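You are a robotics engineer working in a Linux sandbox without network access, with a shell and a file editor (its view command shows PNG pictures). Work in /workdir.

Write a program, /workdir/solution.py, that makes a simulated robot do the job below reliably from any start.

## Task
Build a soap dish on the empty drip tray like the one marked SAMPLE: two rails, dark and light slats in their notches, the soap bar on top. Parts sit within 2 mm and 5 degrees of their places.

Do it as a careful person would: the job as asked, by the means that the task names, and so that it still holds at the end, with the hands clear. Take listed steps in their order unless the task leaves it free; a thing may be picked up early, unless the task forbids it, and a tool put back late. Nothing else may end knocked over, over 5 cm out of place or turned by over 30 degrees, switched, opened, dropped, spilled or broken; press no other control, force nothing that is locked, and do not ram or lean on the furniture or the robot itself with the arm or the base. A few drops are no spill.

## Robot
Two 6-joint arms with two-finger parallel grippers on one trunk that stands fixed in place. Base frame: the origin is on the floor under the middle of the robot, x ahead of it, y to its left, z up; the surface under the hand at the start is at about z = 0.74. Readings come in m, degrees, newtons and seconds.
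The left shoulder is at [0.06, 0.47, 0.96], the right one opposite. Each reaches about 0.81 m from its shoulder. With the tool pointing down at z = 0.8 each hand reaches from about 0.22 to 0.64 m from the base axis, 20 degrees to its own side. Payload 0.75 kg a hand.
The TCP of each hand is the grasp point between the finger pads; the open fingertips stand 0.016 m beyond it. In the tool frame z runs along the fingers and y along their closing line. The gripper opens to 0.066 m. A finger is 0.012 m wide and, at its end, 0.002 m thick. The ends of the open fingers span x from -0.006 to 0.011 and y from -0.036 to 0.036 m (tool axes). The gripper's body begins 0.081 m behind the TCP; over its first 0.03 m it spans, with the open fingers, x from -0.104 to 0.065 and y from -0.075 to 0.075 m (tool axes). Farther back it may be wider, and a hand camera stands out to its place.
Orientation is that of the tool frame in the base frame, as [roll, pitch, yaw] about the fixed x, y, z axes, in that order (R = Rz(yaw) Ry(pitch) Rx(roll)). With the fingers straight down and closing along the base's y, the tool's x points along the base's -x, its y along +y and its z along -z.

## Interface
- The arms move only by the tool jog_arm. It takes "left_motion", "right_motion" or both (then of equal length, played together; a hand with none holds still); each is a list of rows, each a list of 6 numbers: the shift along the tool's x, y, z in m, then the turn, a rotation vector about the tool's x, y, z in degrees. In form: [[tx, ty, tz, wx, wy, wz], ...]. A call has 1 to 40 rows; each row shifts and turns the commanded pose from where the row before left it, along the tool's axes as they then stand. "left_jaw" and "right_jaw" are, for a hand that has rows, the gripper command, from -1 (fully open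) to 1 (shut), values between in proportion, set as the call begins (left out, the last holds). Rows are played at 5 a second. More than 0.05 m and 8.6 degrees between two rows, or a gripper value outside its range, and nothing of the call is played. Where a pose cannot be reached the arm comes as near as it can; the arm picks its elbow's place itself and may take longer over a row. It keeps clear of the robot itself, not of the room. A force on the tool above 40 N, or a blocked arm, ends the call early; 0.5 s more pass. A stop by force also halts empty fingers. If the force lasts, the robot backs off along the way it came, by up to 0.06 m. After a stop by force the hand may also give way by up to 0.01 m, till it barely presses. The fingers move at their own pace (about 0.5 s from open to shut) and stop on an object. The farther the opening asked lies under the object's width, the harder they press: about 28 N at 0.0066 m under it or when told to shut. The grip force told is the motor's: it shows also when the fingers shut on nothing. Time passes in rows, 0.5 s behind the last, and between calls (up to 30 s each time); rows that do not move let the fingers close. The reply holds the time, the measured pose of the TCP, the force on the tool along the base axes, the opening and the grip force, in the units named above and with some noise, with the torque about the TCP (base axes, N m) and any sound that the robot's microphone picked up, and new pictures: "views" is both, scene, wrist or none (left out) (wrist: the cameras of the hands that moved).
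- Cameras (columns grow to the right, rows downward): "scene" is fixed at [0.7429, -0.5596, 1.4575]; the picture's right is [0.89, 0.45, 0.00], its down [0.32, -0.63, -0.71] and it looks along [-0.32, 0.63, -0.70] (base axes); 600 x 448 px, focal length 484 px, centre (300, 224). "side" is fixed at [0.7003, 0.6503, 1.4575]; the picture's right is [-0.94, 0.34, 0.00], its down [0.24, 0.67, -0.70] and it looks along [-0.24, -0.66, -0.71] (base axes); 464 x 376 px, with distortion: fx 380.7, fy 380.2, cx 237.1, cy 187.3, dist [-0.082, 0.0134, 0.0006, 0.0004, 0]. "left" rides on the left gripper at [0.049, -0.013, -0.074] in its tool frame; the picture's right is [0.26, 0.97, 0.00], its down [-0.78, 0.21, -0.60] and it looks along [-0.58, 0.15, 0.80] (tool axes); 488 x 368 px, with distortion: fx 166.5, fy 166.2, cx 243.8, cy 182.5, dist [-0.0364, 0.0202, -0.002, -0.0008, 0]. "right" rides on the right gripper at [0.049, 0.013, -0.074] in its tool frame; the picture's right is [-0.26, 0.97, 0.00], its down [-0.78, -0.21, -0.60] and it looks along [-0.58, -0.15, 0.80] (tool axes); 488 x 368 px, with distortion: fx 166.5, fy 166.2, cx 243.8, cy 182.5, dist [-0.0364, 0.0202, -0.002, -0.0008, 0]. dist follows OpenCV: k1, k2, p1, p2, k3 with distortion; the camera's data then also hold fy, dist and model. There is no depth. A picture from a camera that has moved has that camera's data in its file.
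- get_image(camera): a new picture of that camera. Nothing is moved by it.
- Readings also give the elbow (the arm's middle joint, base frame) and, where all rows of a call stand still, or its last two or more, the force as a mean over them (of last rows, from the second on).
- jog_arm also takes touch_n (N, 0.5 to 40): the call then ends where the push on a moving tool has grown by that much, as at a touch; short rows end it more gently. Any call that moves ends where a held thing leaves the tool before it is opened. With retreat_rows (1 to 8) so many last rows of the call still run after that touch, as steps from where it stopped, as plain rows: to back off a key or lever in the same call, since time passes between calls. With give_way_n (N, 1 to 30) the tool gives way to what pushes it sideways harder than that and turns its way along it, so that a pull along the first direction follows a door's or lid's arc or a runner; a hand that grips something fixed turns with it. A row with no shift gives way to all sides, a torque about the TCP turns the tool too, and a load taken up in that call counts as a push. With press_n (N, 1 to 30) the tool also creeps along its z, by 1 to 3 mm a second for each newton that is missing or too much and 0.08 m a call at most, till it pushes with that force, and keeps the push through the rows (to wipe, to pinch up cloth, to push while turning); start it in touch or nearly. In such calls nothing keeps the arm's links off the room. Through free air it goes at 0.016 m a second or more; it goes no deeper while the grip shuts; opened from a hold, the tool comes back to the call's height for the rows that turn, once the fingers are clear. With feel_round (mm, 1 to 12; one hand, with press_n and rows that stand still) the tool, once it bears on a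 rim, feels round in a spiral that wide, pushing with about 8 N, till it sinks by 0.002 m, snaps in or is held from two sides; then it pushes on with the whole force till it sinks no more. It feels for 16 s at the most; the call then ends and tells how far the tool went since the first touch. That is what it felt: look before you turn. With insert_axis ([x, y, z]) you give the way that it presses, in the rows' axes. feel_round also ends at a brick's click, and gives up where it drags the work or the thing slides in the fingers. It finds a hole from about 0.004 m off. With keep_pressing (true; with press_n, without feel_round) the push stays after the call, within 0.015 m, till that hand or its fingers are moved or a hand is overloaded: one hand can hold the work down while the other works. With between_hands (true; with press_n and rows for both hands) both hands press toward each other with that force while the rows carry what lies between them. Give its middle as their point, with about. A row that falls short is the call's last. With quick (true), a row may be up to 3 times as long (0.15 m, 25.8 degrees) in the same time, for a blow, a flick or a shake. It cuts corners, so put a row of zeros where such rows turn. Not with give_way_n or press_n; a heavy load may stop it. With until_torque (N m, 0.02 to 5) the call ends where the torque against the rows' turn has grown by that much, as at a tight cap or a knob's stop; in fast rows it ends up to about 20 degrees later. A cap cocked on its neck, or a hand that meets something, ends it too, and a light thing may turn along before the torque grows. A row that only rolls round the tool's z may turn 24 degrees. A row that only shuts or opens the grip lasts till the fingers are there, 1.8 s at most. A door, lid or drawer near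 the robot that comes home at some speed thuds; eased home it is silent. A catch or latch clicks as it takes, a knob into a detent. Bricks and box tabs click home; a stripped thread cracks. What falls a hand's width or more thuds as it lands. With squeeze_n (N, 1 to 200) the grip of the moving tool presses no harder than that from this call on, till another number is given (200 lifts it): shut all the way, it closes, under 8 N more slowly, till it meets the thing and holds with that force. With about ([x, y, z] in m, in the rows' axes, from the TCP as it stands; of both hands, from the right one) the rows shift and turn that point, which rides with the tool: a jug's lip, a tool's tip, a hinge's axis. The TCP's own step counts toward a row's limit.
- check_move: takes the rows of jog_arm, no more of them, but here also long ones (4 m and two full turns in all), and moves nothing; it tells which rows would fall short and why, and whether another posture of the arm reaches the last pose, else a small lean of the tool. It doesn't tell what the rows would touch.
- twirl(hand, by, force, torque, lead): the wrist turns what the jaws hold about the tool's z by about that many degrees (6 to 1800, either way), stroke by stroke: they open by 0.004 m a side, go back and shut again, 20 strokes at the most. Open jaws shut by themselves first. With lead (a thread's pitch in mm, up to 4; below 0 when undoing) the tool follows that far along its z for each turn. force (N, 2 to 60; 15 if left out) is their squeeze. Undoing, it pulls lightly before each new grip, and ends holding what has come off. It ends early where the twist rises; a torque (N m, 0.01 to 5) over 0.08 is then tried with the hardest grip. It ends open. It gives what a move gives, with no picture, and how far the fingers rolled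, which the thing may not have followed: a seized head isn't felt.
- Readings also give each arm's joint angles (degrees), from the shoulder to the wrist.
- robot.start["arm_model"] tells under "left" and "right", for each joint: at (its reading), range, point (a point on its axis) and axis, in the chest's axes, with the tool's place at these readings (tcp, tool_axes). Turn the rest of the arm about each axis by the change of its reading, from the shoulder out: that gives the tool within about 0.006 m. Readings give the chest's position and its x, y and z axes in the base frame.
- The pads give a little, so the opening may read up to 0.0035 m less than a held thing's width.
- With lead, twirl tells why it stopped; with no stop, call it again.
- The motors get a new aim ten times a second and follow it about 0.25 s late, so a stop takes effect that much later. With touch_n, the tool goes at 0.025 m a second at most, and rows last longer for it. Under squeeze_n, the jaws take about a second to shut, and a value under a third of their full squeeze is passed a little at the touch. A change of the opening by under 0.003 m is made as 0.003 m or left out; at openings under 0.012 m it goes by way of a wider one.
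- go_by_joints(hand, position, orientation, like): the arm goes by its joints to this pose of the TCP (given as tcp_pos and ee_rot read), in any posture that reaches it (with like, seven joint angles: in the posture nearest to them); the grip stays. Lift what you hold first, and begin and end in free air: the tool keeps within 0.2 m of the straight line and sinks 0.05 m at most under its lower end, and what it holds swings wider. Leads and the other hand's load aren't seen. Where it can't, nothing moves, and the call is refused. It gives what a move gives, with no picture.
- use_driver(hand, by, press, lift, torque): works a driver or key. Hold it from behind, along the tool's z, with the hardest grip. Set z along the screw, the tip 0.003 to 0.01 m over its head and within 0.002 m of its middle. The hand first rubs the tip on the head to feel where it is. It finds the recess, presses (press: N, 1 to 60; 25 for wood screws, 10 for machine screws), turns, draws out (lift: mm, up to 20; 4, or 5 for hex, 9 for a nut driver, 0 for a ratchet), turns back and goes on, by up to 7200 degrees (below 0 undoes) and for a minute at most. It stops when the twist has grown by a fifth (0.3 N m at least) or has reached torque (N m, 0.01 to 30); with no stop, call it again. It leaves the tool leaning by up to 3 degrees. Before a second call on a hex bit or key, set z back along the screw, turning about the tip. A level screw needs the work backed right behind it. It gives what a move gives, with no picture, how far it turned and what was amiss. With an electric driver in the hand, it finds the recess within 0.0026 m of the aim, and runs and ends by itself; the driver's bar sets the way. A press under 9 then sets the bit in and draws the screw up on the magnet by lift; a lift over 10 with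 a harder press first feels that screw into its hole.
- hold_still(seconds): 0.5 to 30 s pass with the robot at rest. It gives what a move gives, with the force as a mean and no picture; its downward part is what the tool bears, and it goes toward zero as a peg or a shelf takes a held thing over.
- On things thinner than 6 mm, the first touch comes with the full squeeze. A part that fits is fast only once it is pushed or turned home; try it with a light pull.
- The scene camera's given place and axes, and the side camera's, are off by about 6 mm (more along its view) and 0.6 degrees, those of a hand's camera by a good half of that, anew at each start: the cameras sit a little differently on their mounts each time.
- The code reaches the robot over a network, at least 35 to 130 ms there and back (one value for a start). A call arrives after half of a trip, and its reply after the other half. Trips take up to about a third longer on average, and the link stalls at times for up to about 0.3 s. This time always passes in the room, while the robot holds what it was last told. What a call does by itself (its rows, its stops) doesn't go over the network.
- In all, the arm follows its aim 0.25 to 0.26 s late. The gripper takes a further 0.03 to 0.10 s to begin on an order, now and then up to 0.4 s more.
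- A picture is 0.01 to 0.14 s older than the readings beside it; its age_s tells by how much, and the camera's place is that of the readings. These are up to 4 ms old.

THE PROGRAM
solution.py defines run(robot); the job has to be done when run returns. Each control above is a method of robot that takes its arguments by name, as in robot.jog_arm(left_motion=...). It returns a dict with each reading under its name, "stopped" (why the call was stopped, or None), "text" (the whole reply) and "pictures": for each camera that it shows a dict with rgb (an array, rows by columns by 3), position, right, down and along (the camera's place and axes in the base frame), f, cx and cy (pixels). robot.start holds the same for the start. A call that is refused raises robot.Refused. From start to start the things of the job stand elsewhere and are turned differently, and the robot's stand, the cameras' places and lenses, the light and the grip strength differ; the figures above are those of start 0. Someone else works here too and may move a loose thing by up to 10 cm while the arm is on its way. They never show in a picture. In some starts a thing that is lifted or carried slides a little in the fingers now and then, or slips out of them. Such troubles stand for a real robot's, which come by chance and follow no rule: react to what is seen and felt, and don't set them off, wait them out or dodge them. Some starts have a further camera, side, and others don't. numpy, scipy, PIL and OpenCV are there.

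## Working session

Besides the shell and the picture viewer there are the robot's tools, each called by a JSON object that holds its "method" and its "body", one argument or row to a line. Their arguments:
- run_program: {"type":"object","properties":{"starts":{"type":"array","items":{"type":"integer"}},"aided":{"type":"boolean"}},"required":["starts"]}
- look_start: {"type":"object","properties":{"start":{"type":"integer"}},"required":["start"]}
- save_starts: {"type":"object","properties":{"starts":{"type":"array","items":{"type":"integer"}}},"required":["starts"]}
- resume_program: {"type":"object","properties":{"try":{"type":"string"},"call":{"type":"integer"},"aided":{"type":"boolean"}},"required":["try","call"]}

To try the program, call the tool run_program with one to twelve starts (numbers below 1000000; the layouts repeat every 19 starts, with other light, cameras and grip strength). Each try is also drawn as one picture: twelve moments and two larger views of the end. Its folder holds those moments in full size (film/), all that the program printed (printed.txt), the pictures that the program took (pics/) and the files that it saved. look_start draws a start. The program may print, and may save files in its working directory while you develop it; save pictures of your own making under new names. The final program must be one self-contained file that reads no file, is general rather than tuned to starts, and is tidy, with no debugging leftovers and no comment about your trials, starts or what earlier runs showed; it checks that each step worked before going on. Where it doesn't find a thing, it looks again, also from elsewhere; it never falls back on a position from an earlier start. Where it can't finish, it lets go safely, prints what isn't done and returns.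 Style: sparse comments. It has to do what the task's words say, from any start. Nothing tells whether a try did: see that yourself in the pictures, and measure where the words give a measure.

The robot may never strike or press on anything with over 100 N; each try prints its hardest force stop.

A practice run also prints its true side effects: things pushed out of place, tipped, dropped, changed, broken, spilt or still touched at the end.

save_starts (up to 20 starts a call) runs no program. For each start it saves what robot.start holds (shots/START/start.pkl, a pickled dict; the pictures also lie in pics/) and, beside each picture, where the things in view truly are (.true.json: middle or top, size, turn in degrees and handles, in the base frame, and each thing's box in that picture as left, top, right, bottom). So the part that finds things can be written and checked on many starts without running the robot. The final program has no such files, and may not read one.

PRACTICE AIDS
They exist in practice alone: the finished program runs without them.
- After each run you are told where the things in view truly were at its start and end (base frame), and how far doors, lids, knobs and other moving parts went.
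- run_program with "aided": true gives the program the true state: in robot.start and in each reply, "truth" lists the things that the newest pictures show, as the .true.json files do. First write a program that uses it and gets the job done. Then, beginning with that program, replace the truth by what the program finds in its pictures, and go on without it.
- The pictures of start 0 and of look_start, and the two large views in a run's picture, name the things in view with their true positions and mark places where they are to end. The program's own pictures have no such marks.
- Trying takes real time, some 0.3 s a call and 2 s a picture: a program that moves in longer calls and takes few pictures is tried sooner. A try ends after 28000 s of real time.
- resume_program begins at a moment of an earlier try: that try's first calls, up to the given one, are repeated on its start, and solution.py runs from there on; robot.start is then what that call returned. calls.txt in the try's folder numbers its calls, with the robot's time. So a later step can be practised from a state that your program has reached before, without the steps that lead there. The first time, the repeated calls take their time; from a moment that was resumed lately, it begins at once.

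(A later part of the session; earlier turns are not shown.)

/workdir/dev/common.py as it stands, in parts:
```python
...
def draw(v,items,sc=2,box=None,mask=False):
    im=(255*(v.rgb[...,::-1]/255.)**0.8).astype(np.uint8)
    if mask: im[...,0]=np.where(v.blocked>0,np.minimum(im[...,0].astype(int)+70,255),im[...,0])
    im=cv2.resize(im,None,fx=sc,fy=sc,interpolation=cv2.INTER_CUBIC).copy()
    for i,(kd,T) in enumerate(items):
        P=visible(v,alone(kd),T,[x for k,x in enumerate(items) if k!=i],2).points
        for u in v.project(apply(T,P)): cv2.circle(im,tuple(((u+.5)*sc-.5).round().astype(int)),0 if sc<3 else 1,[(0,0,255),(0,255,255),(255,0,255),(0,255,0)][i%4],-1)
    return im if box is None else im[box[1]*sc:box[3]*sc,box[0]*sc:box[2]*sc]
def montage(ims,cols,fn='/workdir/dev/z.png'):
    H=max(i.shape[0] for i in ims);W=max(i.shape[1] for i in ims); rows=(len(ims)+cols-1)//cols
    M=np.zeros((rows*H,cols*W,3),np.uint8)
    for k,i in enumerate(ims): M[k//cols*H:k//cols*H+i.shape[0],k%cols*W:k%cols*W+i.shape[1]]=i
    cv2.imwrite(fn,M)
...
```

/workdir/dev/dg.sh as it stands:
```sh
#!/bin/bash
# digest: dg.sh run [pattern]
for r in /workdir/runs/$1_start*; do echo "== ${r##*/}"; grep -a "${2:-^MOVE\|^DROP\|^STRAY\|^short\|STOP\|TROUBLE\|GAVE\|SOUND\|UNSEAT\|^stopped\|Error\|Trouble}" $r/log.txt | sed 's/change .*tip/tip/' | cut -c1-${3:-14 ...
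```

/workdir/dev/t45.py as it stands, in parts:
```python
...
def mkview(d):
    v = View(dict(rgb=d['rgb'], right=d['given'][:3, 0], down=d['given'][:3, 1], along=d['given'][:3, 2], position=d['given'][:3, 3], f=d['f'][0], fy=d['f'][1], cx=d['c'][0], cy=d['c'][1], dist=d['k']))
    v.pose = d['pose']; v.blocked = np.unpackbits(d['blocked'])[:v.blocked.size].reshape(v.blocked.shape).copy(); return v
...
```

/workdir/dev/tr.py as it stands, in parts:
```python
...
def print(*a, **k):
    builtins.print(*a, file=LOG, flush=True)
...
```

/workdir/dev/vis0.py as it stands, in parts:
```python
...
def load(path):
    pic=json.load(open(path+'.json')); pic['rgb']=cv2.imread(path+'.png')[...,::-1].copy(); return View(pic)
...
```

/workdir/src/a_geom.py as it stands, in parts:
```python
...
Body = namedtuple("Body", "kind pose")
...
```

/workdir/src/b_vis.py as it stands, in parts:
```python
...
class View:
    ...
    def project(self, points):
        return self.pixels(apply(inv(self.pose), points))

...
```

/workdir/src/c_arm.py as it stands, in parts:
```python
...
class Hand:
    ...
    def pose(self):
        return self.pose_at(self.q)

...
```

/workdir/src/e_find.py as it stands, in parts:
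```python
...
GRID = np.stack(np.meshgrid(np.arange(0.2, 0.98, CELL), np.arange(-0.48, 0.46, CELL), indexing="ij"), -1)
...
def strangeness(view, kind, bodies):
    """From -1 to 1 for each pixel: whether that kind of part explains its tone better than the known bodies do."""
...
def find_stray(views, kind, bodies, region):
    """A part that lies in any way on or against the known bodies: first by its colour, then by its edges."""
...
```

```bash
cd /workdir; dev/dg.sh 030 "^DROP\|^STRAY\|^short\|STOP\|TROUBLE [^d]\|GAVE\|UNSEAT\|^MOVE.*/" 150 | uniq -c | sed 's/  */ /g'
```

```text
 1 == 030_start40
 1 DROP rail [-16. -86. 45.]
 1 STRAY rail 22 ('0.76', 'roll -172 pitch 9', 'TRUE [ 3. -79. 16.] 47.0 tilt 17 d [12.8 13.1 -0.4] 0.2')
 1 MOVE 63 t235 rail/2 [ 16 -66] r c2.8 a0 l33 p0 STAGE
 1 MOVE 116 t358 rail/2 [ -54 -126] r c10.6 a-36 l33 p0 STAGE
 1 TROUBLE the rail part is not where it was seen
 1 MOVE 145 t412 rail/2 [-182 1] r c13.6 a-36 l33 p0 STAGE
 1 MOVE 175 t474 rail/3 [-150 -35] l c16.6 a-36 l33 p0 STAGE
 1 DROP rail [-1. 38. 51.]
 1 STRAY rail 72 ('0.82', 'roll -101 pitch -16', 'TRUE [41. 85. 10.] 46.0 tilt 100 d [-0.3 -0.7 -5.5] -1.0')
 1 MOVE 236 t639 rail/3 [40 85] l c47.2 a-52 l12 p28 STAGE
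 1 TROUBLE the fingers missed the rail part
 1 STRAY rail 80 ('0.89', 'roll -90 pitch -12', 'TRUE [42. 86. 10.] 67.0 tilt 95 d [ 0.6 -0.5 -0.9] -0.4')
 1 MOVE 259 t732 rail/3 [42 86] l c47.4 a0 l12 p-28 STAGE
 1 TROUBLE the fingers missed the rail part
 1 STRAY rail 88 ('0.83', 'roll -59 pitch -7', 'TRUE [61. 82. 8.] 68.0 tilt 72 d [0.4 0.4 0.3] 0.8')
 1 MOVE 285 t833 rail/3 [61 83] l c53.0 a-52 l0 p-32 STAGE
 1 TROUBLE the fingers missed the rail part
 1 STRAY rail 96 ('0.69', 'roll -174 pitch 10', 'TRUE [73. 75. 6.] 66.0 tilt 76 d [-3.6 -7.7 0.4] 10.4')
 1 MOVE 312 t940 rail/2 [69 68] l c20.7 a-52 l24 p-36 STAGE
 1 TROUBLE the fingers missed the rail part
 1 STRAY rail 104 ('0.96', 'roll -77 pitch -5', 'TRUE [73. 75. 6.] 66.0 tilt 76 d [0.6 0.9 1.1] 0.3')
 3 TROUBLE no rail part can be reached
 1 GAVE UP Traceback (most recent call last):
 1 == 030_start42
 1 DROP dark [-1. 6. 64.]
 1 STRAY dark 42 ('0.97', 'roll 86 pitch -1', 'TRUE [ 1. 6. 25.] -160.0 tilt 90 d [0.5 0.6 0.2] 0.4')
 1 MOVE 120 t345 dark/1 [1 7] r c2.9 a0 l42 p0 STAGE
 1 DROP light [-78. 157. 59.]
 1 STRAY light 70 ('0.64', 'roll 10 pitch -25', 'TRUE [-60. 143. 21.] 31.0 tilt 90 d [ 6.6 -12.4 -15.1] -19.1')
 1 STRAY light 74 ('0.41', 'roll -173 pitch -1', 'TRUE [-60. 143. 21.] 31.0 tilt 90 d [-18.2 -5.3 -12.5] 5.0')
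 1 TROUBLE a light part cannot be found
 1 STRAY light 96 ('0.75', 'roll 123 pitch -14', 'TRUE [-60. 143. 21.] 31.0 tilt 90 d [ -5.8 6.2 -10.1] 6.4')
 1 MOVE 265 t906 light/1 [-67 149] l c5.8 a-32 l33 p0 STAGE
 1 MOVE 316 t1023 light/1 [-124 88] l c11.2 a-12 l33 p0 STAGE
 1 DROP light [-10. -86. 70.]
 1 MOVE 371 t1173 light/1 [ -9 -99] r c7.6 a-12 l33 p-15 STAGE
 1 MOVE 457 t1379 dark/1 [-126 -6] l c5.8 a-12 l33 p0 STAGE
 1 DROP dark [19. 7. 57.]
 1 == 030_start46
 1 DROP rail [-32. 39. 48.]
 1 STRAY rail 22 ('0.98', 'roll 94 pitch 0', 'TRUE [-2. 47. 13.] -123.0 tilt 90 d [-0.4 0.2 -0.3] -0.5')
 1 MOVE 64 t239 rail/1 [-3 47] r c7.7 a-26 l33 p0 STAGE
 1 MOVE 116 t349 rail/1 [-196 82] l c11.6 a-36 l33 p0 STAGE
 1 DROP rail [-60. 16. 49.]
 1 MOVE 168 t477 rail/3 [-73 75] l c10.7 a-36 l0 p0 STAGE
 1 DROP dark [-41. -51. 55.]
 1 STRAY dark 81 ('0.82', 'roll -133 pitch 22', 'TRUE [-49. -32. 17.] -166.0 tilt 117 d [ 0.3 0.3 -2. ] -0.6')
 1 MOVE 256 t688 dark/3 [-49 -32] r c3.5 a-32 l12 p0 STAGE
 1 STOP 266 stopped in row 8 (right hand): the held thing left the tool; the commanded pose is now the measured one
 1 short right stopped in row 8 (right hand): the held thing left the tool; the commanded pose is now the measured one
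 1 TROUBLE the right arm was stopped in row 8 (right hand): the held thing left the tool; the commanded pose is now the measured one
 1 STRAY dark 89 ('0.65', 'roll -116 pitch -1', 'TRUE [-141. 23. 1.] 127.0 tilt 0 d [ 2.3 2.4 -6.6] -0.6')
 1 STRAY dark 93 ('1.01', 'roll 93 pitch -20', 'TRUE [-69. -63. 12.] -171.0 tilt 91 d [-1.2 -3.6 -5.2] 0.0')
 1 MOVE 291 t844 dark/1 [-70 -67] r c3.7 a0 l24 p0 STAGE
 1 DROP light [-54. 33. 73.]
 1 STRAY light 118 ('0.89', 'roll 58 pitch -24', 'TRUE [-45. 36. 18.] 139.0 tilt 72 d [-0.2 0.5 1. ] 0.3')
 1 MOVE 365 t1073 light/1 [-45 36] l c6.2 a-32 l12 p-5 STAGE
 1 MOVE 421 t1196 light/3 [-131 48] l c6.9 a-12 l33 p0 STAGE
 1 DROP light [-47. -76. 68.]
 1 STRAY light 153 ('0.89', 'roll 82 pitch 11', 'TRUE [ -47. -122. -3.] -38.0 tilt 90 d [-0.2 -0.9 2.7] 2.1')
 1 MOVE 478 t1354 light/1 [ -47 -123] r c2.7 a16 l33 p0 STAGE
 1 MOVE 504 t1408 light/3 [ -68 -207] r c5.6 a-12 l33 p0 STAGE
 1 MOVE 595 t1619 dark/1 [ -98 -108] r c5.6 a-12 l33 p0 STAGE
 1 TROUBLE the dark part is not where it was seen
 1 MOVE 608 t1671 dark/1 [-100 -41] l c2.9 a-12 l33 p5 STAGE
```

```bash
cd /workdir; awk '/^MOVE 236/,0' runs/030_start40/log.txt | grep "^MOVE\|down\|shut\|held" | sed 's/change .*tip/tip/; s/  */ /g' | cut -c1-150 | head -16; cat > dev/t47.py <<'EOF'
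__name__ = 'x'; exec(open('/workdir/dev/t45.py').read())
ims = []
for f in sys.argv[1:]:
    d = pickle.load(open('/workdir/runs/' + f + '.pkl', 'rb')); views = [mkview(v) for v in d['views']]; known = [Body(*b) for b in d['known']]
    t0 = time.time(); s = find_stray(views, d['kind'], known, np.linalg.norm(GRID - d['spot'][:2], axis=2) < 0.16); print(f, s and s.merit, time.time() - t0)
    for v in views:
        c = v.project(s.pose[:3, 3]).astype(int); box = (max(c[0] - 75, 0), max(c[1] - 60, 0), max(c[0] - 75, 0) + 150, max(c[1] - 60, 0) + 120)
        ims.append(draw(v, [(s.kind, s.pose)], 2, box))
    m = strangeness(views[0], d['kind'], known); c = views[0].project(s.pose[:3, 3]).astype(int); x, y = max(c[0] - 75, 0), max(c[1] - 60, 0)
    ims.append(cv2.cvtColor(cv2.resize(np.uint8((m + 1) * 127)[y:y + 120, x:x + 150], None, fx=2, fy=2), cv2.COLOR_GRAY2BGR))
montage(ims, 4)
EOF
python dev/t47.py 030_start40/stray022 030_start42/stray070 030_start46/stray089 030_start40/stray096
```

```text
MOVE 236 t639 rail/3 [40 85] l c47.2 a-52 l12 p28 STAGE
 held rail agree 0.95 tip [-50.6 -7.5 42.3] lean 9.7 v075 TRUE [41. 85. 10.] 46.0 tilt 100 d [ 1.6 -1.2 0. ] -1.2
 held rail agree 0.96 tip [-51.6 -3.5 18.7] lean 11.1 v076 TRUE [41. 85. 10.] 46.0 tilt 100 d [ 1.9 -0.8 0.7] -0.8
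 down miss [ 2.6 -1.1 1.6] F [ 1.1 -0.8 3.6] gap 29.9
 shut miss [ 2.4 -1.6 0.6] F [ 1.2 -0.6 3.3] gap 0.0
MOVE 259 t732 rail/3 [42 86] l c47.4 a0 l12 p-28 STAGE
 held rail agree 0.88 tip [-2.4 2.3 42.7] lean 14.9 v083 TRUE [42. 86. 10.] 67.0 tilt 95 d [-1.2 -1.2 1.7] 0.3
 held rail agree 0.96 tip [-0.9 0.2 17.1] lean 13.4 v084 TRUE [42. 86. 10.] 67.0 tilt 95 d [-0.8 -1.2 1.6] 0.5
 down miss [ 2.2 0.6 -0.2] F [18.3 -8.9 -5.7] gap 29.9
 shut miss [ 2.9 -0. 3.3] F [ 9. -5.1 -4. ] gap 0.0
MOVE 285 t833 rail/3 [61 83] l c53.0 a-52 l0 p-32 STAGE
 held rail agree 0.92 tip [-52.3 -14.6 48.4] lean 0.1 v091 TRUE [61. 82. 8.] 68.0 tilt 72 d [ 0.2 -1. -2.5] 0.7
 held rail agree 0.87 tip [-50.2 -6.5 18.9] lean 0.4 v092 TRUE [61. 82. 8.] 68.0 tilt 72 d [ 1. -0.4 -2.6] 0.7
 down miss [-4.7 1.3 -0.7] F [15.5 -8.2 -4.4] gap 29.9
 shut miss [-4.7 1.1 -0.3] F [15.2 -8.3 -4.3] gap 0.0
MOVE 312 t940 rail/2 [69 68] l c20.7 a-52 l24 p-36 STAGE
030_start40/stray022 0.7644998255566848 5.485012054443359
030_start42/stray070 0.6394808380011474 4.111166000366211
030_start46/stray089 0.6535668845399222 5.652066946029663
030_start40/stray096 0.6853422700375238 3.258148193359375
```

View /workdir/dev/z.png

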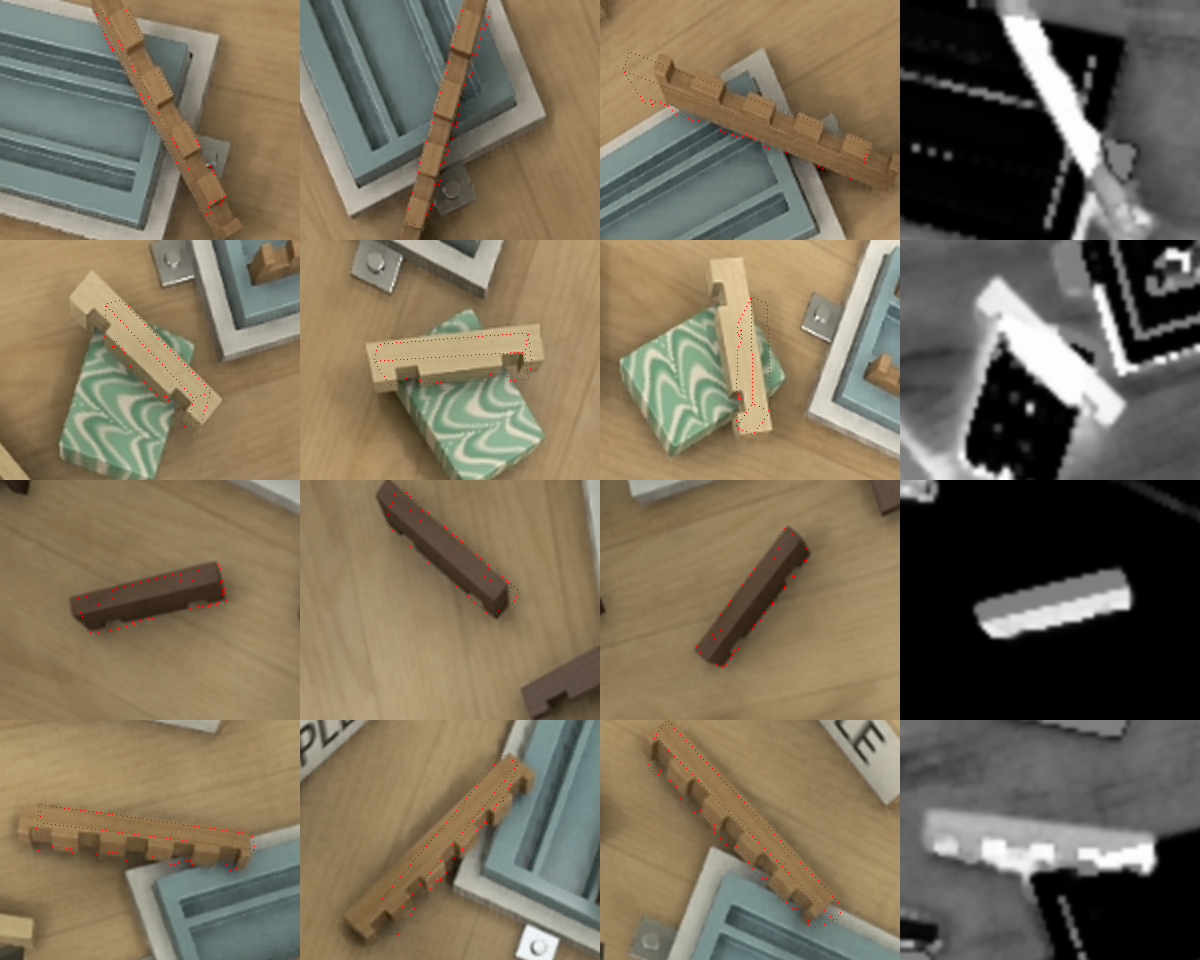

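```bash
cd /workdir; wc -l src/*.py; cat src/a_geom.py src/b_vis.py
```

```text
  198 src/a_geom.py
  308 src/b_vis.py
  186 src/c_arm.py
  127 src/d_plan.py
  229 src/e_find.py
  194 src/f_world.py
  156 src/g_plan.py
  479 src/h_job.py
 1877 total
"""Builds the soap dish on the drip tray: two rails, five slats and the soap bar."""
from collections import Counter, namedtuple
from contextlib import suppress
from copy import copy
from functools import cached_property
from itertools import product

import cv2
import numpy as np
from scipy.spatial.distance import cdist
from scipy.spatial.transform import Rotation

MM = 1e-3
DEG = np.pi / 180
TABLE = 0.74


# ---------------------------------------------------------------- poses

def rot(axis, angle):
    c, s = np.cos(angle), np.sin(angle)
    return np.array({"x": [[1, 0, 0], [0, c, -s], [0, s, c]], "y": [[c, 0, s], [0, 1, 0], [-s, 0, c]],
                     "z": [[c, -s, 0], [s, c, 0], [0, 0, 1]]}[axis])


def frame(R=np.eye(3), p=(0, 0, 0)):
    T = np.eye(4)
    T[:3, :3], T[:3, 3] = R, p
    return T


def shift(x=0.0, y=0.0, z=0.0):
    return frame(p=(x, y, z))


def turn(axis, angle):
    return frame(rot(axis, angle))


def inv(T):
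    return frame(T[:3, :3].T, -T[:3, :3].T @ T[:3, 3])


def apply(T, points):
    return np.asarray(points) @ T[:3, :3].T + T[:3, 3]


def exp(v):
    return frame(cv2.Rodrigues(np.array(v[3:6], float))[0], v[:3])


def log(T):
    return np.r_[T[:3, 3], Rotation.from_matrix(T[:3, :3]).as_rotvec()]


def exp_many(V):
    T = np.tile(np.eye(4), (len(V), 1, 1))
    T[:, :3, :3], T[:, :3, 3] = Rotation.from_rotvec(V[:, 3:]).as_matrix(), V[:, :3]
    return T


def on_table(x, y, yaw, height=0.0):
    return frame(rot("z", yaw), (x, y, TABLE + height))


def heading(T):
    return np.arctan2(T[1, 0], T[0, 0])


def apart(a, b):
    return np.linalg.norm(a[:2, 3] - b[:2, 3])


def wrap(angle, period=2 * np.pi):
    return (angle + period / 2) % period - period / 2


def spread(x, y, z, rx, ry, rz):
    """Standard deviations of a pose, from millimetres and degrees."""
    return np.r_[np.array([x, y, z]) * MM, np.array([rx, ry, rz]) * DEG]


# ---------------------------------------------------------------- shapes

class Shape:
    """A box with box-shaped cuts, centred on its origin, x along its length (given in mm)."""

    def __init__(self, size, cuts=(), spacing=3.5):
        self.half = np.array(size) * MM / 2
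        cuts = np.clip(np.array(cuts, float).reshape(-1, 2, 3) * MM, -self.half, self.half)
        grid = [np.unique(np.r_[-self.half[a], self.half[a], cuts[:, :, a].ravel()]) for a in range(3)]
        mids = np.stack(np.meshgrid(*[(g[1:] + g[:-1]) / 2 for g in grid], indexing="ij"), -1)
        solid = np.ones(mids.shape[:3], bool)
        for lo, hi in cuts:
            solid &= ~((mids > lo) & (mids < hi)).all(-1)
        self.boxes = np.array([[[grid[a][i[a] + k] for a in range(3)] for k in (0, 1)]
                               for i in np.argwhere(solid)])
        edges = []
        for a in range(3):
            b, c = (a + 1) % 3, (a + 2) % 3
            cells = np.pad(solid, 1).transpose(a, b, c)
            for j, k in np.ndindex(len(grid[b]), len(grid[c])):
                around = cells[:, j:j + 2, k:k + 2].reshape(-1, 4)
                code = around @ [1, 2, 4, 8] * (around.sum(1) % 2)
                breaks = np.flatnonzero(np.diff(code))
                for i0, i1 in zip(breaks[:-1], breaks[1:]):
                    if code[i1]:
                        edge = np.zeros((2, 3))
                        edge[:, a], edge[:, b], edge[:, c] = grid[a][[i0, i1]], grid[b][j], grid[c][k]
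                        edges.append(edge)
        self.edges = np.array(edges)
        self.corners = self.half * (np.array(list(np.ndindex(2, 2, 2))) * 2 - 1)
        ticks = [np.linspace(-h, h, 2 * int(2 * h / spacing / MM + 0.5) + 1)[1::2] for h in self.half]
        skin = []
        for a, axis in enumerate(np.eye(3)):
            points = np.array(list(product(*ticks[:a], grid[a], *ticks[a + 1:])))
            below, above = (np.pad(solid, 1)[tuple(map(np.searchsorted, grid, (points + k * axis).T))] for k in (-1e-5, 1e-5))
            skin.append(np.c_[points, np.outer(below * 1 - above, axis)][below != above])
        self.skin, self.outward = np.hsplit(np.vstack(skin), 2)


RAIL_OFFSET = 27 * MM
NOTCH_PITCH = 26 * MM
NOTCH_DEPTH = 5 * MM
GROOVE_DEPTH = 8 * MM
TRAY = Shape((148, 96, 16), [[(-64.8, low, 0.2), (64.8, high, 9)] for low, high in ((-32.7, -21.3), (-16.3, 16.3), (21.3, 32.7))])
SURROUND = Shape((175.4, 123.4, 7.4), [[(-74.7, -48.7, -9), (74.7, 48.7, 9)]])
RAIL = Shape((128, 10, 20), [[(26 * k - 6.1, -9, 5), (26 * k + 6.1, 9, 11)] for k in range(-2, 3)])
SLAT = Shape((88, 11, 18), [[(27 * k - 5.7, -9, -10), (27 * k + 5.7, 9, -4)] for k in (-1, 1)])
SOAP = Shape((78, 54, 24))
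SHAPES = {"tray": TRAY, "surround": SURROUND, "rail": RAIL, "slat": SLAT, "dark": SLAT, "light": SLAT, "soap": SOAP}
FLOOR = TRAY.half[2] - GROOVE_DEPTH
SLAT_BOTTOM = FLOOR + 2 * RAIL.half[2] - 2 * NOTCH_DEPTH
Body = namedtuple("Body", "kind pose")
EMPTY_TRAY = [Body("tray", np.eye(4)), Body("surround", shift(z=-4.3 * MM))]


def placed(bodies, pose):
    return [Body(kind, pose @ at) for kind, at in bodies]


def alone(kind, quarters=0):
    return [Body(kind, turn("x", quarters * np.pi / 2))]


def slat_seats(pattern):
    return [Body(kind, shift((k - 2) * NOTCH_PITCH, 0, SLAT_BOTTOM + SLAT.half[2]) @ turn("z", np.pi / 2))
            for k, kind in enumerate(pattern)]


def stages(pattern):
    """The places in the tray's frame, in the order of the work: the slats go in from the middle outward."""
    rails = [Body("rail", shift(0, k * RAIL_OFFSET, FLOOR + RAIL.half[2])) for k in (-1, 1)]
    slats = slat_seats(pattern)
    return rails, slats[2:3], slats[1::2], slats[::4], [Body("soap", shift(z=SLAT_BOTTOM + 2 * SLAT.half[2] + SOAP.half[2]))]


DISH = [EMPTY_TRAY[0], *(body for stage in stages(["slat"] * 5) for body in stage)]


# ---------------------------------------------------------------- arm kinematics

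SIDE = {"left": 1.0, "right": -1.0}
ELBOW = np.array([0.0595, 0.0, 0.3])
UPPER, BEND = np.linalg.norm(ELBOW), np.arctan2(ELBOW[0], ELBOW[2])
FORE, TOOL = 0.3, 0.1998
Q_MIN = np.array([-20, -40, 20, -110, 12, -170]) * DEG
Q_MAX = np.array([110, 68.5, 160, 110, 120, 170]) * DEG


def shoulder(side):
    return np.array([0.06, 0.47 * side, 0.96])


def links(side, q):
    """The elbow, the wrist and the tool's pose at joint angles q."""
    R = rot("z", -side * q[0]) @ rot("y", q[1])
    elbow = shoulder(side) + R @ ELBOW
    R = R @ rot("y", q[2])
    wrist = elbow + R[:, 2] * FORE
    R = R @ rot("z", -side * q[3]) @ rot("y", q[4]) @ rot("z", -side * q[5])
    return elbow, wrist, frame(R, wrist + R[:, 2] * TOOL)


def forward(side, q):
    return links(side, q)[2]


def solve(side, T):
    """Joint angles for a tool pose, with the elbow up; beyond the arm's length the elbow comes out straight."""
    w = T[:3, 3] - T[:3, 2] * TOOL - shoulder(side)
    c = np.clip((w @ w - UPPER ** 2 - FORE ** 2) / (2 * UPPER * FORE), -1, 1)
    b = np.arccos(c)
    waist = np.arctan2(w[1], w[0])
    lift = np.arctan2(np.hypot(w[0], w[1]), w[2]) - np.arctan2(FORE * np.sin(b), UPPER + FORE * c) - BEND
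    M = (rot("z", waist) @ rot("y", lift + b + BEND)).T @ T[:3, :3]
    return np.array([-side * waist, lift, b + BEND, -side * np.arctan2(M[1, 2], M[0, 2]),
                     np.arccos(np.clip(M[2, 2], -1, 1)), -side * np.arctan2(M[2, 1], -M[2, 0])])


# ---------------------------------------------------------------- vision

# Tones: brightness, red over green and green over blue, as logarithms and against the table.
TONES = {"tray": (-0.1, -0.4, -0.38), "surround": (0.3, -0.22, -0.27), "rail": (-0.07, 0.05, 0.03), "slat": (-0.2, 0, -0.1),
         "dark": (-0.58, 0.045, -0.14), "light": (0.28, -0.07, -0.065), "soap": (0.26, -0.36, -0.17)}
TONE_DOUBT = np.array([0.3, 0.06, 0.08])
TO_TONE = np.array([[1 / 3, 1, 0], [1 / 3, -1, 1], [1 / 3, 0, -1]], np.float32)
TABLE_POINTS = np.array(list(product(np.arange(0.28, 0.8, 0.015), np.arange(-0.28, 0.33, 0.015), [TABLE])))
Fit = namedtuple("Fit", "pose agree information")
Edges = namedtuple("Edges", "points ways steps owners")


class View:
    """One picture. `pose` (camera to base) starts as given and is refined by whoever knows better."""

    def __init__(self, picture):
        u, _, vt = np.linalg.svd(np.array([picture["right"], picture["down"], picture["along"]]).T)
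        self.given = frame(u @ vt, picture["position"])
        self.pose = self.given
        self.rgb = np.asarray(picture["rgb"])
        self.size = np.array(self.rgb.shape[1::-1])
        self.f = np.array([picture["f"], picture.get("fy", picture["f"])])
        self.c = np.array([picture["cx"], picture["cy"]])
        self.k = np.array(picture.get("dist", np.zeros(5)), float)
        self.image = self.rgb.astype(np.float32)
        self.blocked = np.zeros(self.rgb.shape[:2], np.uint8)
        self.tensors = {}

    def pixels(self, P):
        """Projects points given in the camera's frame."""
        z = np.maximum(P[..., 2], 1e-3)
        x, y, k = P[..., 0] / z, P[..., 1] / z, self.k
        r = np.minimum(x * x + y * y, 4.0)
        g = 1 + r * (k[0] + r * (k[1] + r * k[4]))
        return np.stack([x * g + 2 * k[2] * x * y + k[3] * (r + 2 * x * x),
                         y * g + k[2] * (r + 2 * y * y) + 2 * k[3] * x * y], -1) * self.f + self.c

    def project(self, points):
        return self.pixels(apply(inv(self.pose), points))

    def rays(self, uv):
        """Points at unit depth behind pixels, in the base frame."""
        lens = np.array([[self.f[0], 0, self.c[0]], [0, self.f[1], self.c[1]], [0, 0, 1]])
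        flat = cv2.undistortPoints(np.float64(uv).reshape(-1, 1, 2), lens, self.k)[:, 0]
        return apply(self.pose, np.c_[flat, np.ones(len(flat))])

    def index(self, uv):
        i = np.clip(np.rint(uv), 0, self.size - 1).astype(int)
        return i[..., 1], i[..., 0]

    def shows(self, uv):
        return ((uv > 3) & (uv < self.size - 4)).all(-1) & (self.blocked[self.index(uv)] == 0)

    def block(self, points, margin=3):
        """Marks the convex hull of points (camera frame) as hidden behind the robot."""
        points = points[points[:, 2] > 2 * MM]
        if len(points) > 2:
            hull = cv2.convexHull(np.clip(self.pixels(points), -3000, 3000).astype(np.int32))
            cv2.fillConvexPoly(self.blocked, hull, 1)
            cv2.polylines(self.blocked, [hull], True, 1, 2 * margin + 1)

    @cached_property
    def tone(self):
        tone = np.log(cv2.GaussianBlur(self.image, (0, 0), 0.8) + 8) @ TO_TONE
        uv = self.project(TABLE_POINTS)
        seen = self.shows(uv)
        tone -= np.median(tone[self.index(uv[seen])] if seen.any() else tone.reshape(-1, 3), axis=0)
        small, ground = tone[::4, ::4], 0
        for width in ((0.3, 0.04, 0.07), (0.15, 0.03, 0.05)):
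            weight = np.exp(-0.5 * (((small - ground) / width) ** 2).sum(2))[..., None]
            ground = cv2.GaussianBlur(small * weight, (0, 0), 6) / (cv2.GaussianBlur(weight, (0, 0), 6)[..., None] + 1e-3)
        return tone - cv2.resize(ground, tuple(self.size)).astype(np.float32)

    @cached_property
    def teal(self):
        return np.clip((-self.tone @ [0, 1, 0.5] - 0.3) / 0.16, 0, 1)

    @cached_property
    def blue(self):
        return cv2.dilate(np.uint8((self.tone[..., 2] < -0.3) & (self.tone[..., 0] > -0.9)), np.ones((3, 3))) > 0

    @cached_property
    def wooden(self):
        """From 0 to 1: pixels that may belong to a rail or a slat."""
        bright, red, green = np.moveaxis(self.tone, 2, 0)
        apart = np.sqrt(np.where(bright < 0, bright / 0.42, bright / 0.2) ** 2 + (red / 0.08) ** 2 + (green / 0.15) ** 2)
        return np.clip(1.6 * apart - 0.6, 0, 1) * np.clip((red + 0.5 * green + 0.24) / 0.08, 0, 1)

    @cached_property
    def soapy(self):
        _, red, green = np.moveaxis(cv2.blur(self.tone, (3, 3)), 2, 0)
        stripes = np.clip((-red - 0.12) / 0.12, 0, 1) * np.clip((green + 0.32) / 0.08, 0, 1)
        return cv2.morphologyEx(stripes, cv2.MORPH_CLOSE, np.ones((7, 7), np.uint8))

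    def likeness(self, tone, width):
        """From 0 to 1, for each pixel."""
        return np.exp(-0.5 * (np.maximum(abs(self.tone - tone) / width - 0.5, 0) ** 2).sum(2)).astype(np.float32)

    def along(self, points, poses):
        """Projects points that ride along each of the poses."""
        T = inv(self.pose) @ poses
        return self.pixels(points @ np.swapaxes(T[:, :3, :3], 1, 2) + T[:, None, :3, 3])

    def cover(self, image, points, poses):
        """For each pose, the mean of the image over those points that are in sight."""
        uv = self.along(points, poses)
        seen = self.shows(uv)
        return (image[self.index(uv)] * seen).sum(1) / np.maximum(seen.sum(1), 0.6 * len(points) + 1e-6)

    def edginess(self, uv, normal, blur):
        """From -1 to 1: how much the picture at uv looks like an edge with that normal."""
        if blur not in self.tensors:
            soft = cv2.GaussianBlur(np.sqrt(self.image + 4) * 16, (0, 0), blur)
            gx, gy = (cv2.Sobel(soft, -1, *d) * (blur / 8) for d in ((1, 0), (0, 1)))
            self.tensors[blur] = np.stack([(gx * gx).sum(2), (gx * gy).sum(2), (gy * gy).sum(2)], -1)
        J = self.tensors[blur][self.index(uv)]
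        nx, ny = normal[..., 0], normal[..., 1]
        square = J[..., 0] * nx * nx + 2 * J[..., 1] * nx * ny + J[..., 2] * ny * ny
        across, along = np.sqrt(np.abs(square)), np.sqrt(np.abs(J[..., 0] + J[..., 2] - square))
        return (across - along) / (across + along + 3.0) * self.shows(uv)

    def find_edges(self, uv, normal, steps, reach):
        """For each point, the edges along its normal: their offsets, and how well (0 to 1) they suit the expected step."""
        s = np.arange(-reach - 2.25, reach + 2.26, 0.5)
        along = np.arange(-2.0, 2.1)[:, None] * (normal[:, ::-1] * [1, -1])[:, None, None]
        grid = (uv[:, None, None] + s[:, None, None] * normal[:, None, None] + along).astype(np.float32)
        profile = cv2.remap(self.image, grid.reshape(len(uv), -1, 2), None, cv2.INTER_CUBIC, borderMode=cv2.BORDER_REPLICATE)
        profile = np.maximum(profile.reshape(len(uv), len(s), 5, 3).mean(2), 0)
        g = np.linalg.norm(profile[:, 3:] - profile[:, :-3], axis=2)
        a, b, c = g[:, 1:-3], g[:, 2:-2], g[:, 3:-1]
        offsets = s[3:-4] + 0.25 + np.clip(0.25 * (a - c) / np.minimum(a - 2 * b + c, -1e-6), -0.25, 0.25)
        contrast = b * 8 / np.sqrt((profile[:, 5:-2] + profile[:, 2:-5]).mean(2) / 2 + 4)
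        tone = np.log(profile + 8) @ TO_TONE / TONE_DOUBT
        size = (steps ** 2).sum(1, keepdims=True)
        lack = np.maximum(0.5 * size - ((tone[:, 7:] - tone[:, :-7]) * steps[:, None]).sum(2), 0)
        suits = np.exp(-0.5 * lack ** 2 / (1 + size + (0.15 * size) ** 2))
        return offsets, ((b >= a) & (b > c)) * np.clip((contrast - 2) / 8, 0, 1) * suits


def unit(vectors):
    return vectors / (np.linalg.norm(vectors, axis=-1, keepdims=True) + 1e-12)


def cast(eye, targets, bodies):
    """How far beyond each target the ray from the eye first meets a body, and the tone that it should show there."""
    rays = unit(targets - eye)
    depth, tone = np.full(len(rays), 9.0), np.zeros((len(rays), 3))
    for kind, pose in bodies:
        start, ways = apply(inv(pose), eye), rays @ pose[:3, :3] + 1e-12
        hull = (SHAPES[kind].corners[[0, -1]] - start) / ways[:, None]
        which = np.flatnonzero(hull.min(1).max(1) < hull.max(1).min(1))
        t = (SHAPES[kind].boxes - start) / ways[which, None, None]
        enter = t.min(2)
        near = np.where((enter.max(2) < t.max(2).min(2)) & (enter.max(2) > 0), enter.max(2), 9.0)
        first = np.arange(len(which)), near.argmin(1)
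        nearer = near[first] < depth[which]
        shade = 0.6 * (abs(pose[2, :3])[enter[first].argmax(1)] - 1)
        depth[which[nearer]], tone[which[nearer]] = near[first][nearer], TONES[kind] + np.outer(shade[nearer], (1, 0, 0))
    return depth - np.linalg.norm(targets - eye, axis=1), tone


def in_sight(view, points, bodies):
    keep = view.shows(view.project(points))
    keep[keep] = cast(view.pose[:3, 3], points[keep], bodies)[0] > -0.3 * MM
    return keep


def normals(view, T, points, ways):
    """Pixels and picture normals of edge points; T, or a stack of them, leads into the camera's frame."""
    R, p = np.swapaxes(T[..., :3, :3], -1, -2), T[..., None, :3, 3]
    uv = view.pixels(points @ R + p)
    return uv, unit(view.pixels((points + ways * 1e-4) @ R + p) - uv)[..., ::-1] * [-1, 1]


def edge_points(view, edges, T, spacing):
    """Points along edges, evenly spaced in the picture, with their directions and their edges' numbers."""
    ends = apply(T, edges)
    depth = np.maximum(ends[..., 2], 5 * MM)
    length = np.linalg.norm(np.diff(ends[..., :2] / depth[..., None], axis=1)[:, 0], axis=1) * view.f[0]
    count = np.clip(length / spacing, length > 3.5, 60).astype(int) * (ends[..., 2].min(1) > 5 * MM)
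    which = np.repeat(np.arange(len(edges)), count)
    u = (np.arange(len(which)) - np.repeat(np.cumsum(count) - count, count) + 0.5) / count[which]
    u = u * depth[which, 0] / (u * depth[which, 0] + (1 - u) * depth[which, 1])
    span = edges[which, 1] - edges[which, 0]
    return edges[which, 0] + u[:, None] * span, unit(span), which


def visible(view, model, pose, others=(), spacing=4):
    """The edges of a model (bodies in the frame of the pose) that the view shows, with the step in tone across them."""
    bodies, eye = [*placed(model, pose), *others], view.pose[:3, 3]
    edges = [apply(at, SHAPES[kind].edges) for kind, at in model]
    points, ways, which = edge_points(view, np.concatenate(edges), inv(view.pose) @ pose, spacing)
    keep = in_sight(view, apply(pose, points), bodies)
    points, ways, owners = points[keep], ways[keep], np.repeat(range(len(edges)), list(map(len, edges)))[which[keep]]
    spots = apply(pose, points)
    aside = unit(np.cross(spots - eye, ways @ pose[:3, :3].T)) * np.linalg.norm(spots - eye, axis=1)[:, None] * 0.3 / view.f[0]
    steps = 0
    for sign in (-1, 1):
        beyond, tone = cast(eye, spots + sign * aside, bodies)
        shadow = np.minimum(beyond, spots[:, 2] - TABLE + 3 * MM)
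        steps = steps + sign * (tone - np.outer((shadow > 2 * MM) & (shadow < 26 * MM), (0.2, 0, 0))) / TONE_DOUBT
    return Edges(points, ways, steps, owners)


def edge_merit(view, edges, poses, blur):
    return view.edginess(*normals(view, inv(view.pose) @ poses, *edges[:2]), blur).sum(1) / max(len(edges.points), 15)


def climb(merit, pose, sigma, pivot, tries):
    """Random search with shrinking steps; sigma is the pose's spread in the axes of pose @ pivot."""
    rng = np.random.default_rng(0)
    pool = np.zeros((1, 6))
    for scale, blur, count in ((1.0, 2.5, tries), (0.3, 2.0, tries // 2), (0.12, 1.2, tries // 3), (0.05, 1.2, tries // 3)):
        steps = np.vstack([pool, pool[np.arange(count) % len(pool)] + rng.normal(size=(count, 6)) * sigma * scale])
        poses = pose @ pivot @ exp_many(steps) @ inv(pivot)
        order = np.argsort(0.004 * ((steps / sigma) ** 2).sum(1) - merit(poses, blur))
        pool = steps[order[:12]]
    return poses[order[0]]


def seeds(J, offsets, suits, x, sigma, reach):
    """Those of many random steps that bring the most edge points near fitting edges."""
    ticks = np.arange(-reach, reach + 0.1, 0.25)
    table = (suits[..., None] * np.exp(-0.5 * ((ticks - offsets[..., None]) / max(reach / 6, 0.8)) ** 2)).max(1)
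    table[:, [0, -1]] = 0
    scatter = np.linalg.cholesky(np.linalg.inv(12 * J.T @ J / len(J) / reach ** 2 + np.diag(sigma ** -2.0)))
    steps = np.random.default_rng(0).normal(size=(4000, 6)) @ scatter.T
    merit = table[np.arange(len(J)), np.clip((steps @ J.T + reach) * 4 + 0.5, 0, len(ticks) - 1).astype(int)].mean(1)
    return steps[np.argsort(0.003 * (((x + steps) / sigma) ** 2).sum(1) - merit)[:30]]


def fit_edges(view, edges_at, pose, sigma, pivot=np.eye(4), prior=None, reach=5, count=1):
    """Fits edges to a fraction of a pixel, from up to `reach` pixels off; sigma counts in the axes of prior @ pivot.

    Of `count` bodies, all but the first may also slide a little by themselves."""
    prior = pose if prior is None else prior
    x, slides = log(inv(prior @ pivot) @ pose @ pivot), np.zeros(2 * count - 2)
    stiffness = np.diag(np.r_[sigma, np.full(len(slides), 0.6 * MM)] ** -2.0)

    def at(x):
        return prior @ pivot @ exp(x) @ inv(pivot)

    for wide in (reach, 2, 2):
        points, ways, steps, owners = edges_at(at(x))
        if len(points) < 6:
            return Fit(at(x), 0.0, np.zeros((6, 6)))
        uv, normal = normals(view, inv(view.pose) @ at(x), points, ways)
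        nudged = [at(x + d) for d in np.eye(6) * 1e-5] + [at(x) @ shift(x=1e-5), at(x) @ shift(y=1e-5)]
        J = np.stack([((view.project(apply(T, points)) - uv) * normal).sum(1) / 1e-5 for T in nudged], 1)
        J = np.hstack([J[:, :6], *(J[:, 6:] * (owners == k)[:, None] for k in range(1, count))])
        offsets, suits = view.find_edges(uv, normal, steps, wide)
        order = np.argsort(-suits, axis=1)[:, :wide]
        offsets, suits = (np.take_along_axis(a, order, 1) for a in (offsets, suits))
        gap = uv[:, None] - uv
        across = abs((gap * normal).sum(2))
        clear = np.where(((across > 0.3) & (across < 2.5) & ((gap ** 2).sum(2) < 16)).any(1), 0.3, 1.0)
        moves = np.r_[np.zeros(6), slides][None]
        if wide > 2:
            moves = np.vstack([moves, np.pad(seeds(J[:, :6], offsets, suits, x, sigma, wide), ((0, 0), (0, len(slides))))])
        for width in (1.5, 1.2, 1.0, 0.8, 0.7, 0.6, 0.5, 0.5)[-8 if wide > 2 else -4:]:
            miss = offsets - (moves @ J.T)[..., None]
            near = suits / (1 + (miss / width) ** 2)
            which = np.arange(len(J)), near.argmax(2)
            weight = clear * near.max(2) ** 2 / (suits[which] + 1e-9)
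            matrices = J.T * weight[:, None] @ J + stiffness
            moves = np.linalg.solve(matrices, ((weight * offsets[which]) @ J - stiffness[:, :6] @ x)[..., None])[..., 0]
        best = (near.max(2) @ clear - (((x + moves[:, :6]) / sigma) ** 2).sum(1)).argmax()
        x, slides = x + moves[best, :6], moves[best, 6:]
    expected = clear * np.clip(np.linalg.norm(steps, axis=1) / 1.5, 0.15, 1)
    agree = expected @ ((abs(miss[best]) < 0.8) & (suits > 0.3)).any(1) / max(expected.sum(), 8)
    return Fit(at(x), agree, np.linalg.inv(np.linalg.inv(matrices[best])[:6, :6]) - stiffness[:6, :6])


def align(view, model, pose, sigma, others=(), pivot=np.eye(4), prior=None, reach=5):
    return fit_edges(view, lambda at: visible(view, model, at, others), pose, sigma, pivot, prior, reach, len(model))


# One finger in the tool's frame, y counted from its pad: three sharp edges and three convex lumps.
FINGER_EDGES = MM * np.array([[(10.08, 0.19, 16.63), (2.48, 0.0, 16.3)], [(-1.62, 0.26, 15.05), (-22.83, 6.08, -44.0)],
                              [(8.79, 2.62, 15.85), (13.79, 12.41, -8.2)]])
FINGER_LUMPS = [MM * np.array(lump) for lump in (
    [(10, 0, 16.6), (9, 2.6, 16), (-1, 0, 16), (-1, 2.6, 16), (-27, 7, -55), (-27, 26, -55), (20, 5, -38), (20, 25, -38)],
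    [(x, y, z) for x, z in ((20, -37), (25.5, -40), (28, -46), (27, -55), (20, -60)) for y in (6, 28)],
    [(x, y, z) for x in (-25, 0, 21) for y in (7, 20, 36) for z in (-56, -68)])]


def both_fingers(points, gap):
    one = points + [0, gap / 2, 0]
    return np.concatenate([one, one * [1, -1, 1]])


def block_fingers(view, mount, gap):
    view.block(apply(inv(mount), MM * np.array(list(product((-25, 0, 22), range(-75, 76, 15), [-73.7])))))
    for lump in FINGER_LUMPS:
        for points in np.split(both_fingers(lump, gap), 2):
            view.block(apply(inv(mount), points))


def find_mount(view, mount, gap):
    """Where the hand camera truly sits on the tool, from the outline of the open fingers, and how well they fit."""
    tool = view.pose @ inv(mount)
    points, ways, _ = edge_points(view, both_fingers(FINGER_EDGES, gap), inv(mount), 3)
    edges, sigma = Edges(points, ways, np.zeros_like(points), None), spread(4.5, 4.5, 4.5, 0.2, 0.2, 0.2)
    rough = climb(lambda poses, blur: edge_merit(view, edges, poses, blur), tool, sigma, mount, 4000)
    fit = fit_edges(view, lambda at: edges, rough, sigma, mount, tool, 3)
    return inv(fit.pose) @ view.pose, fit.agree
```

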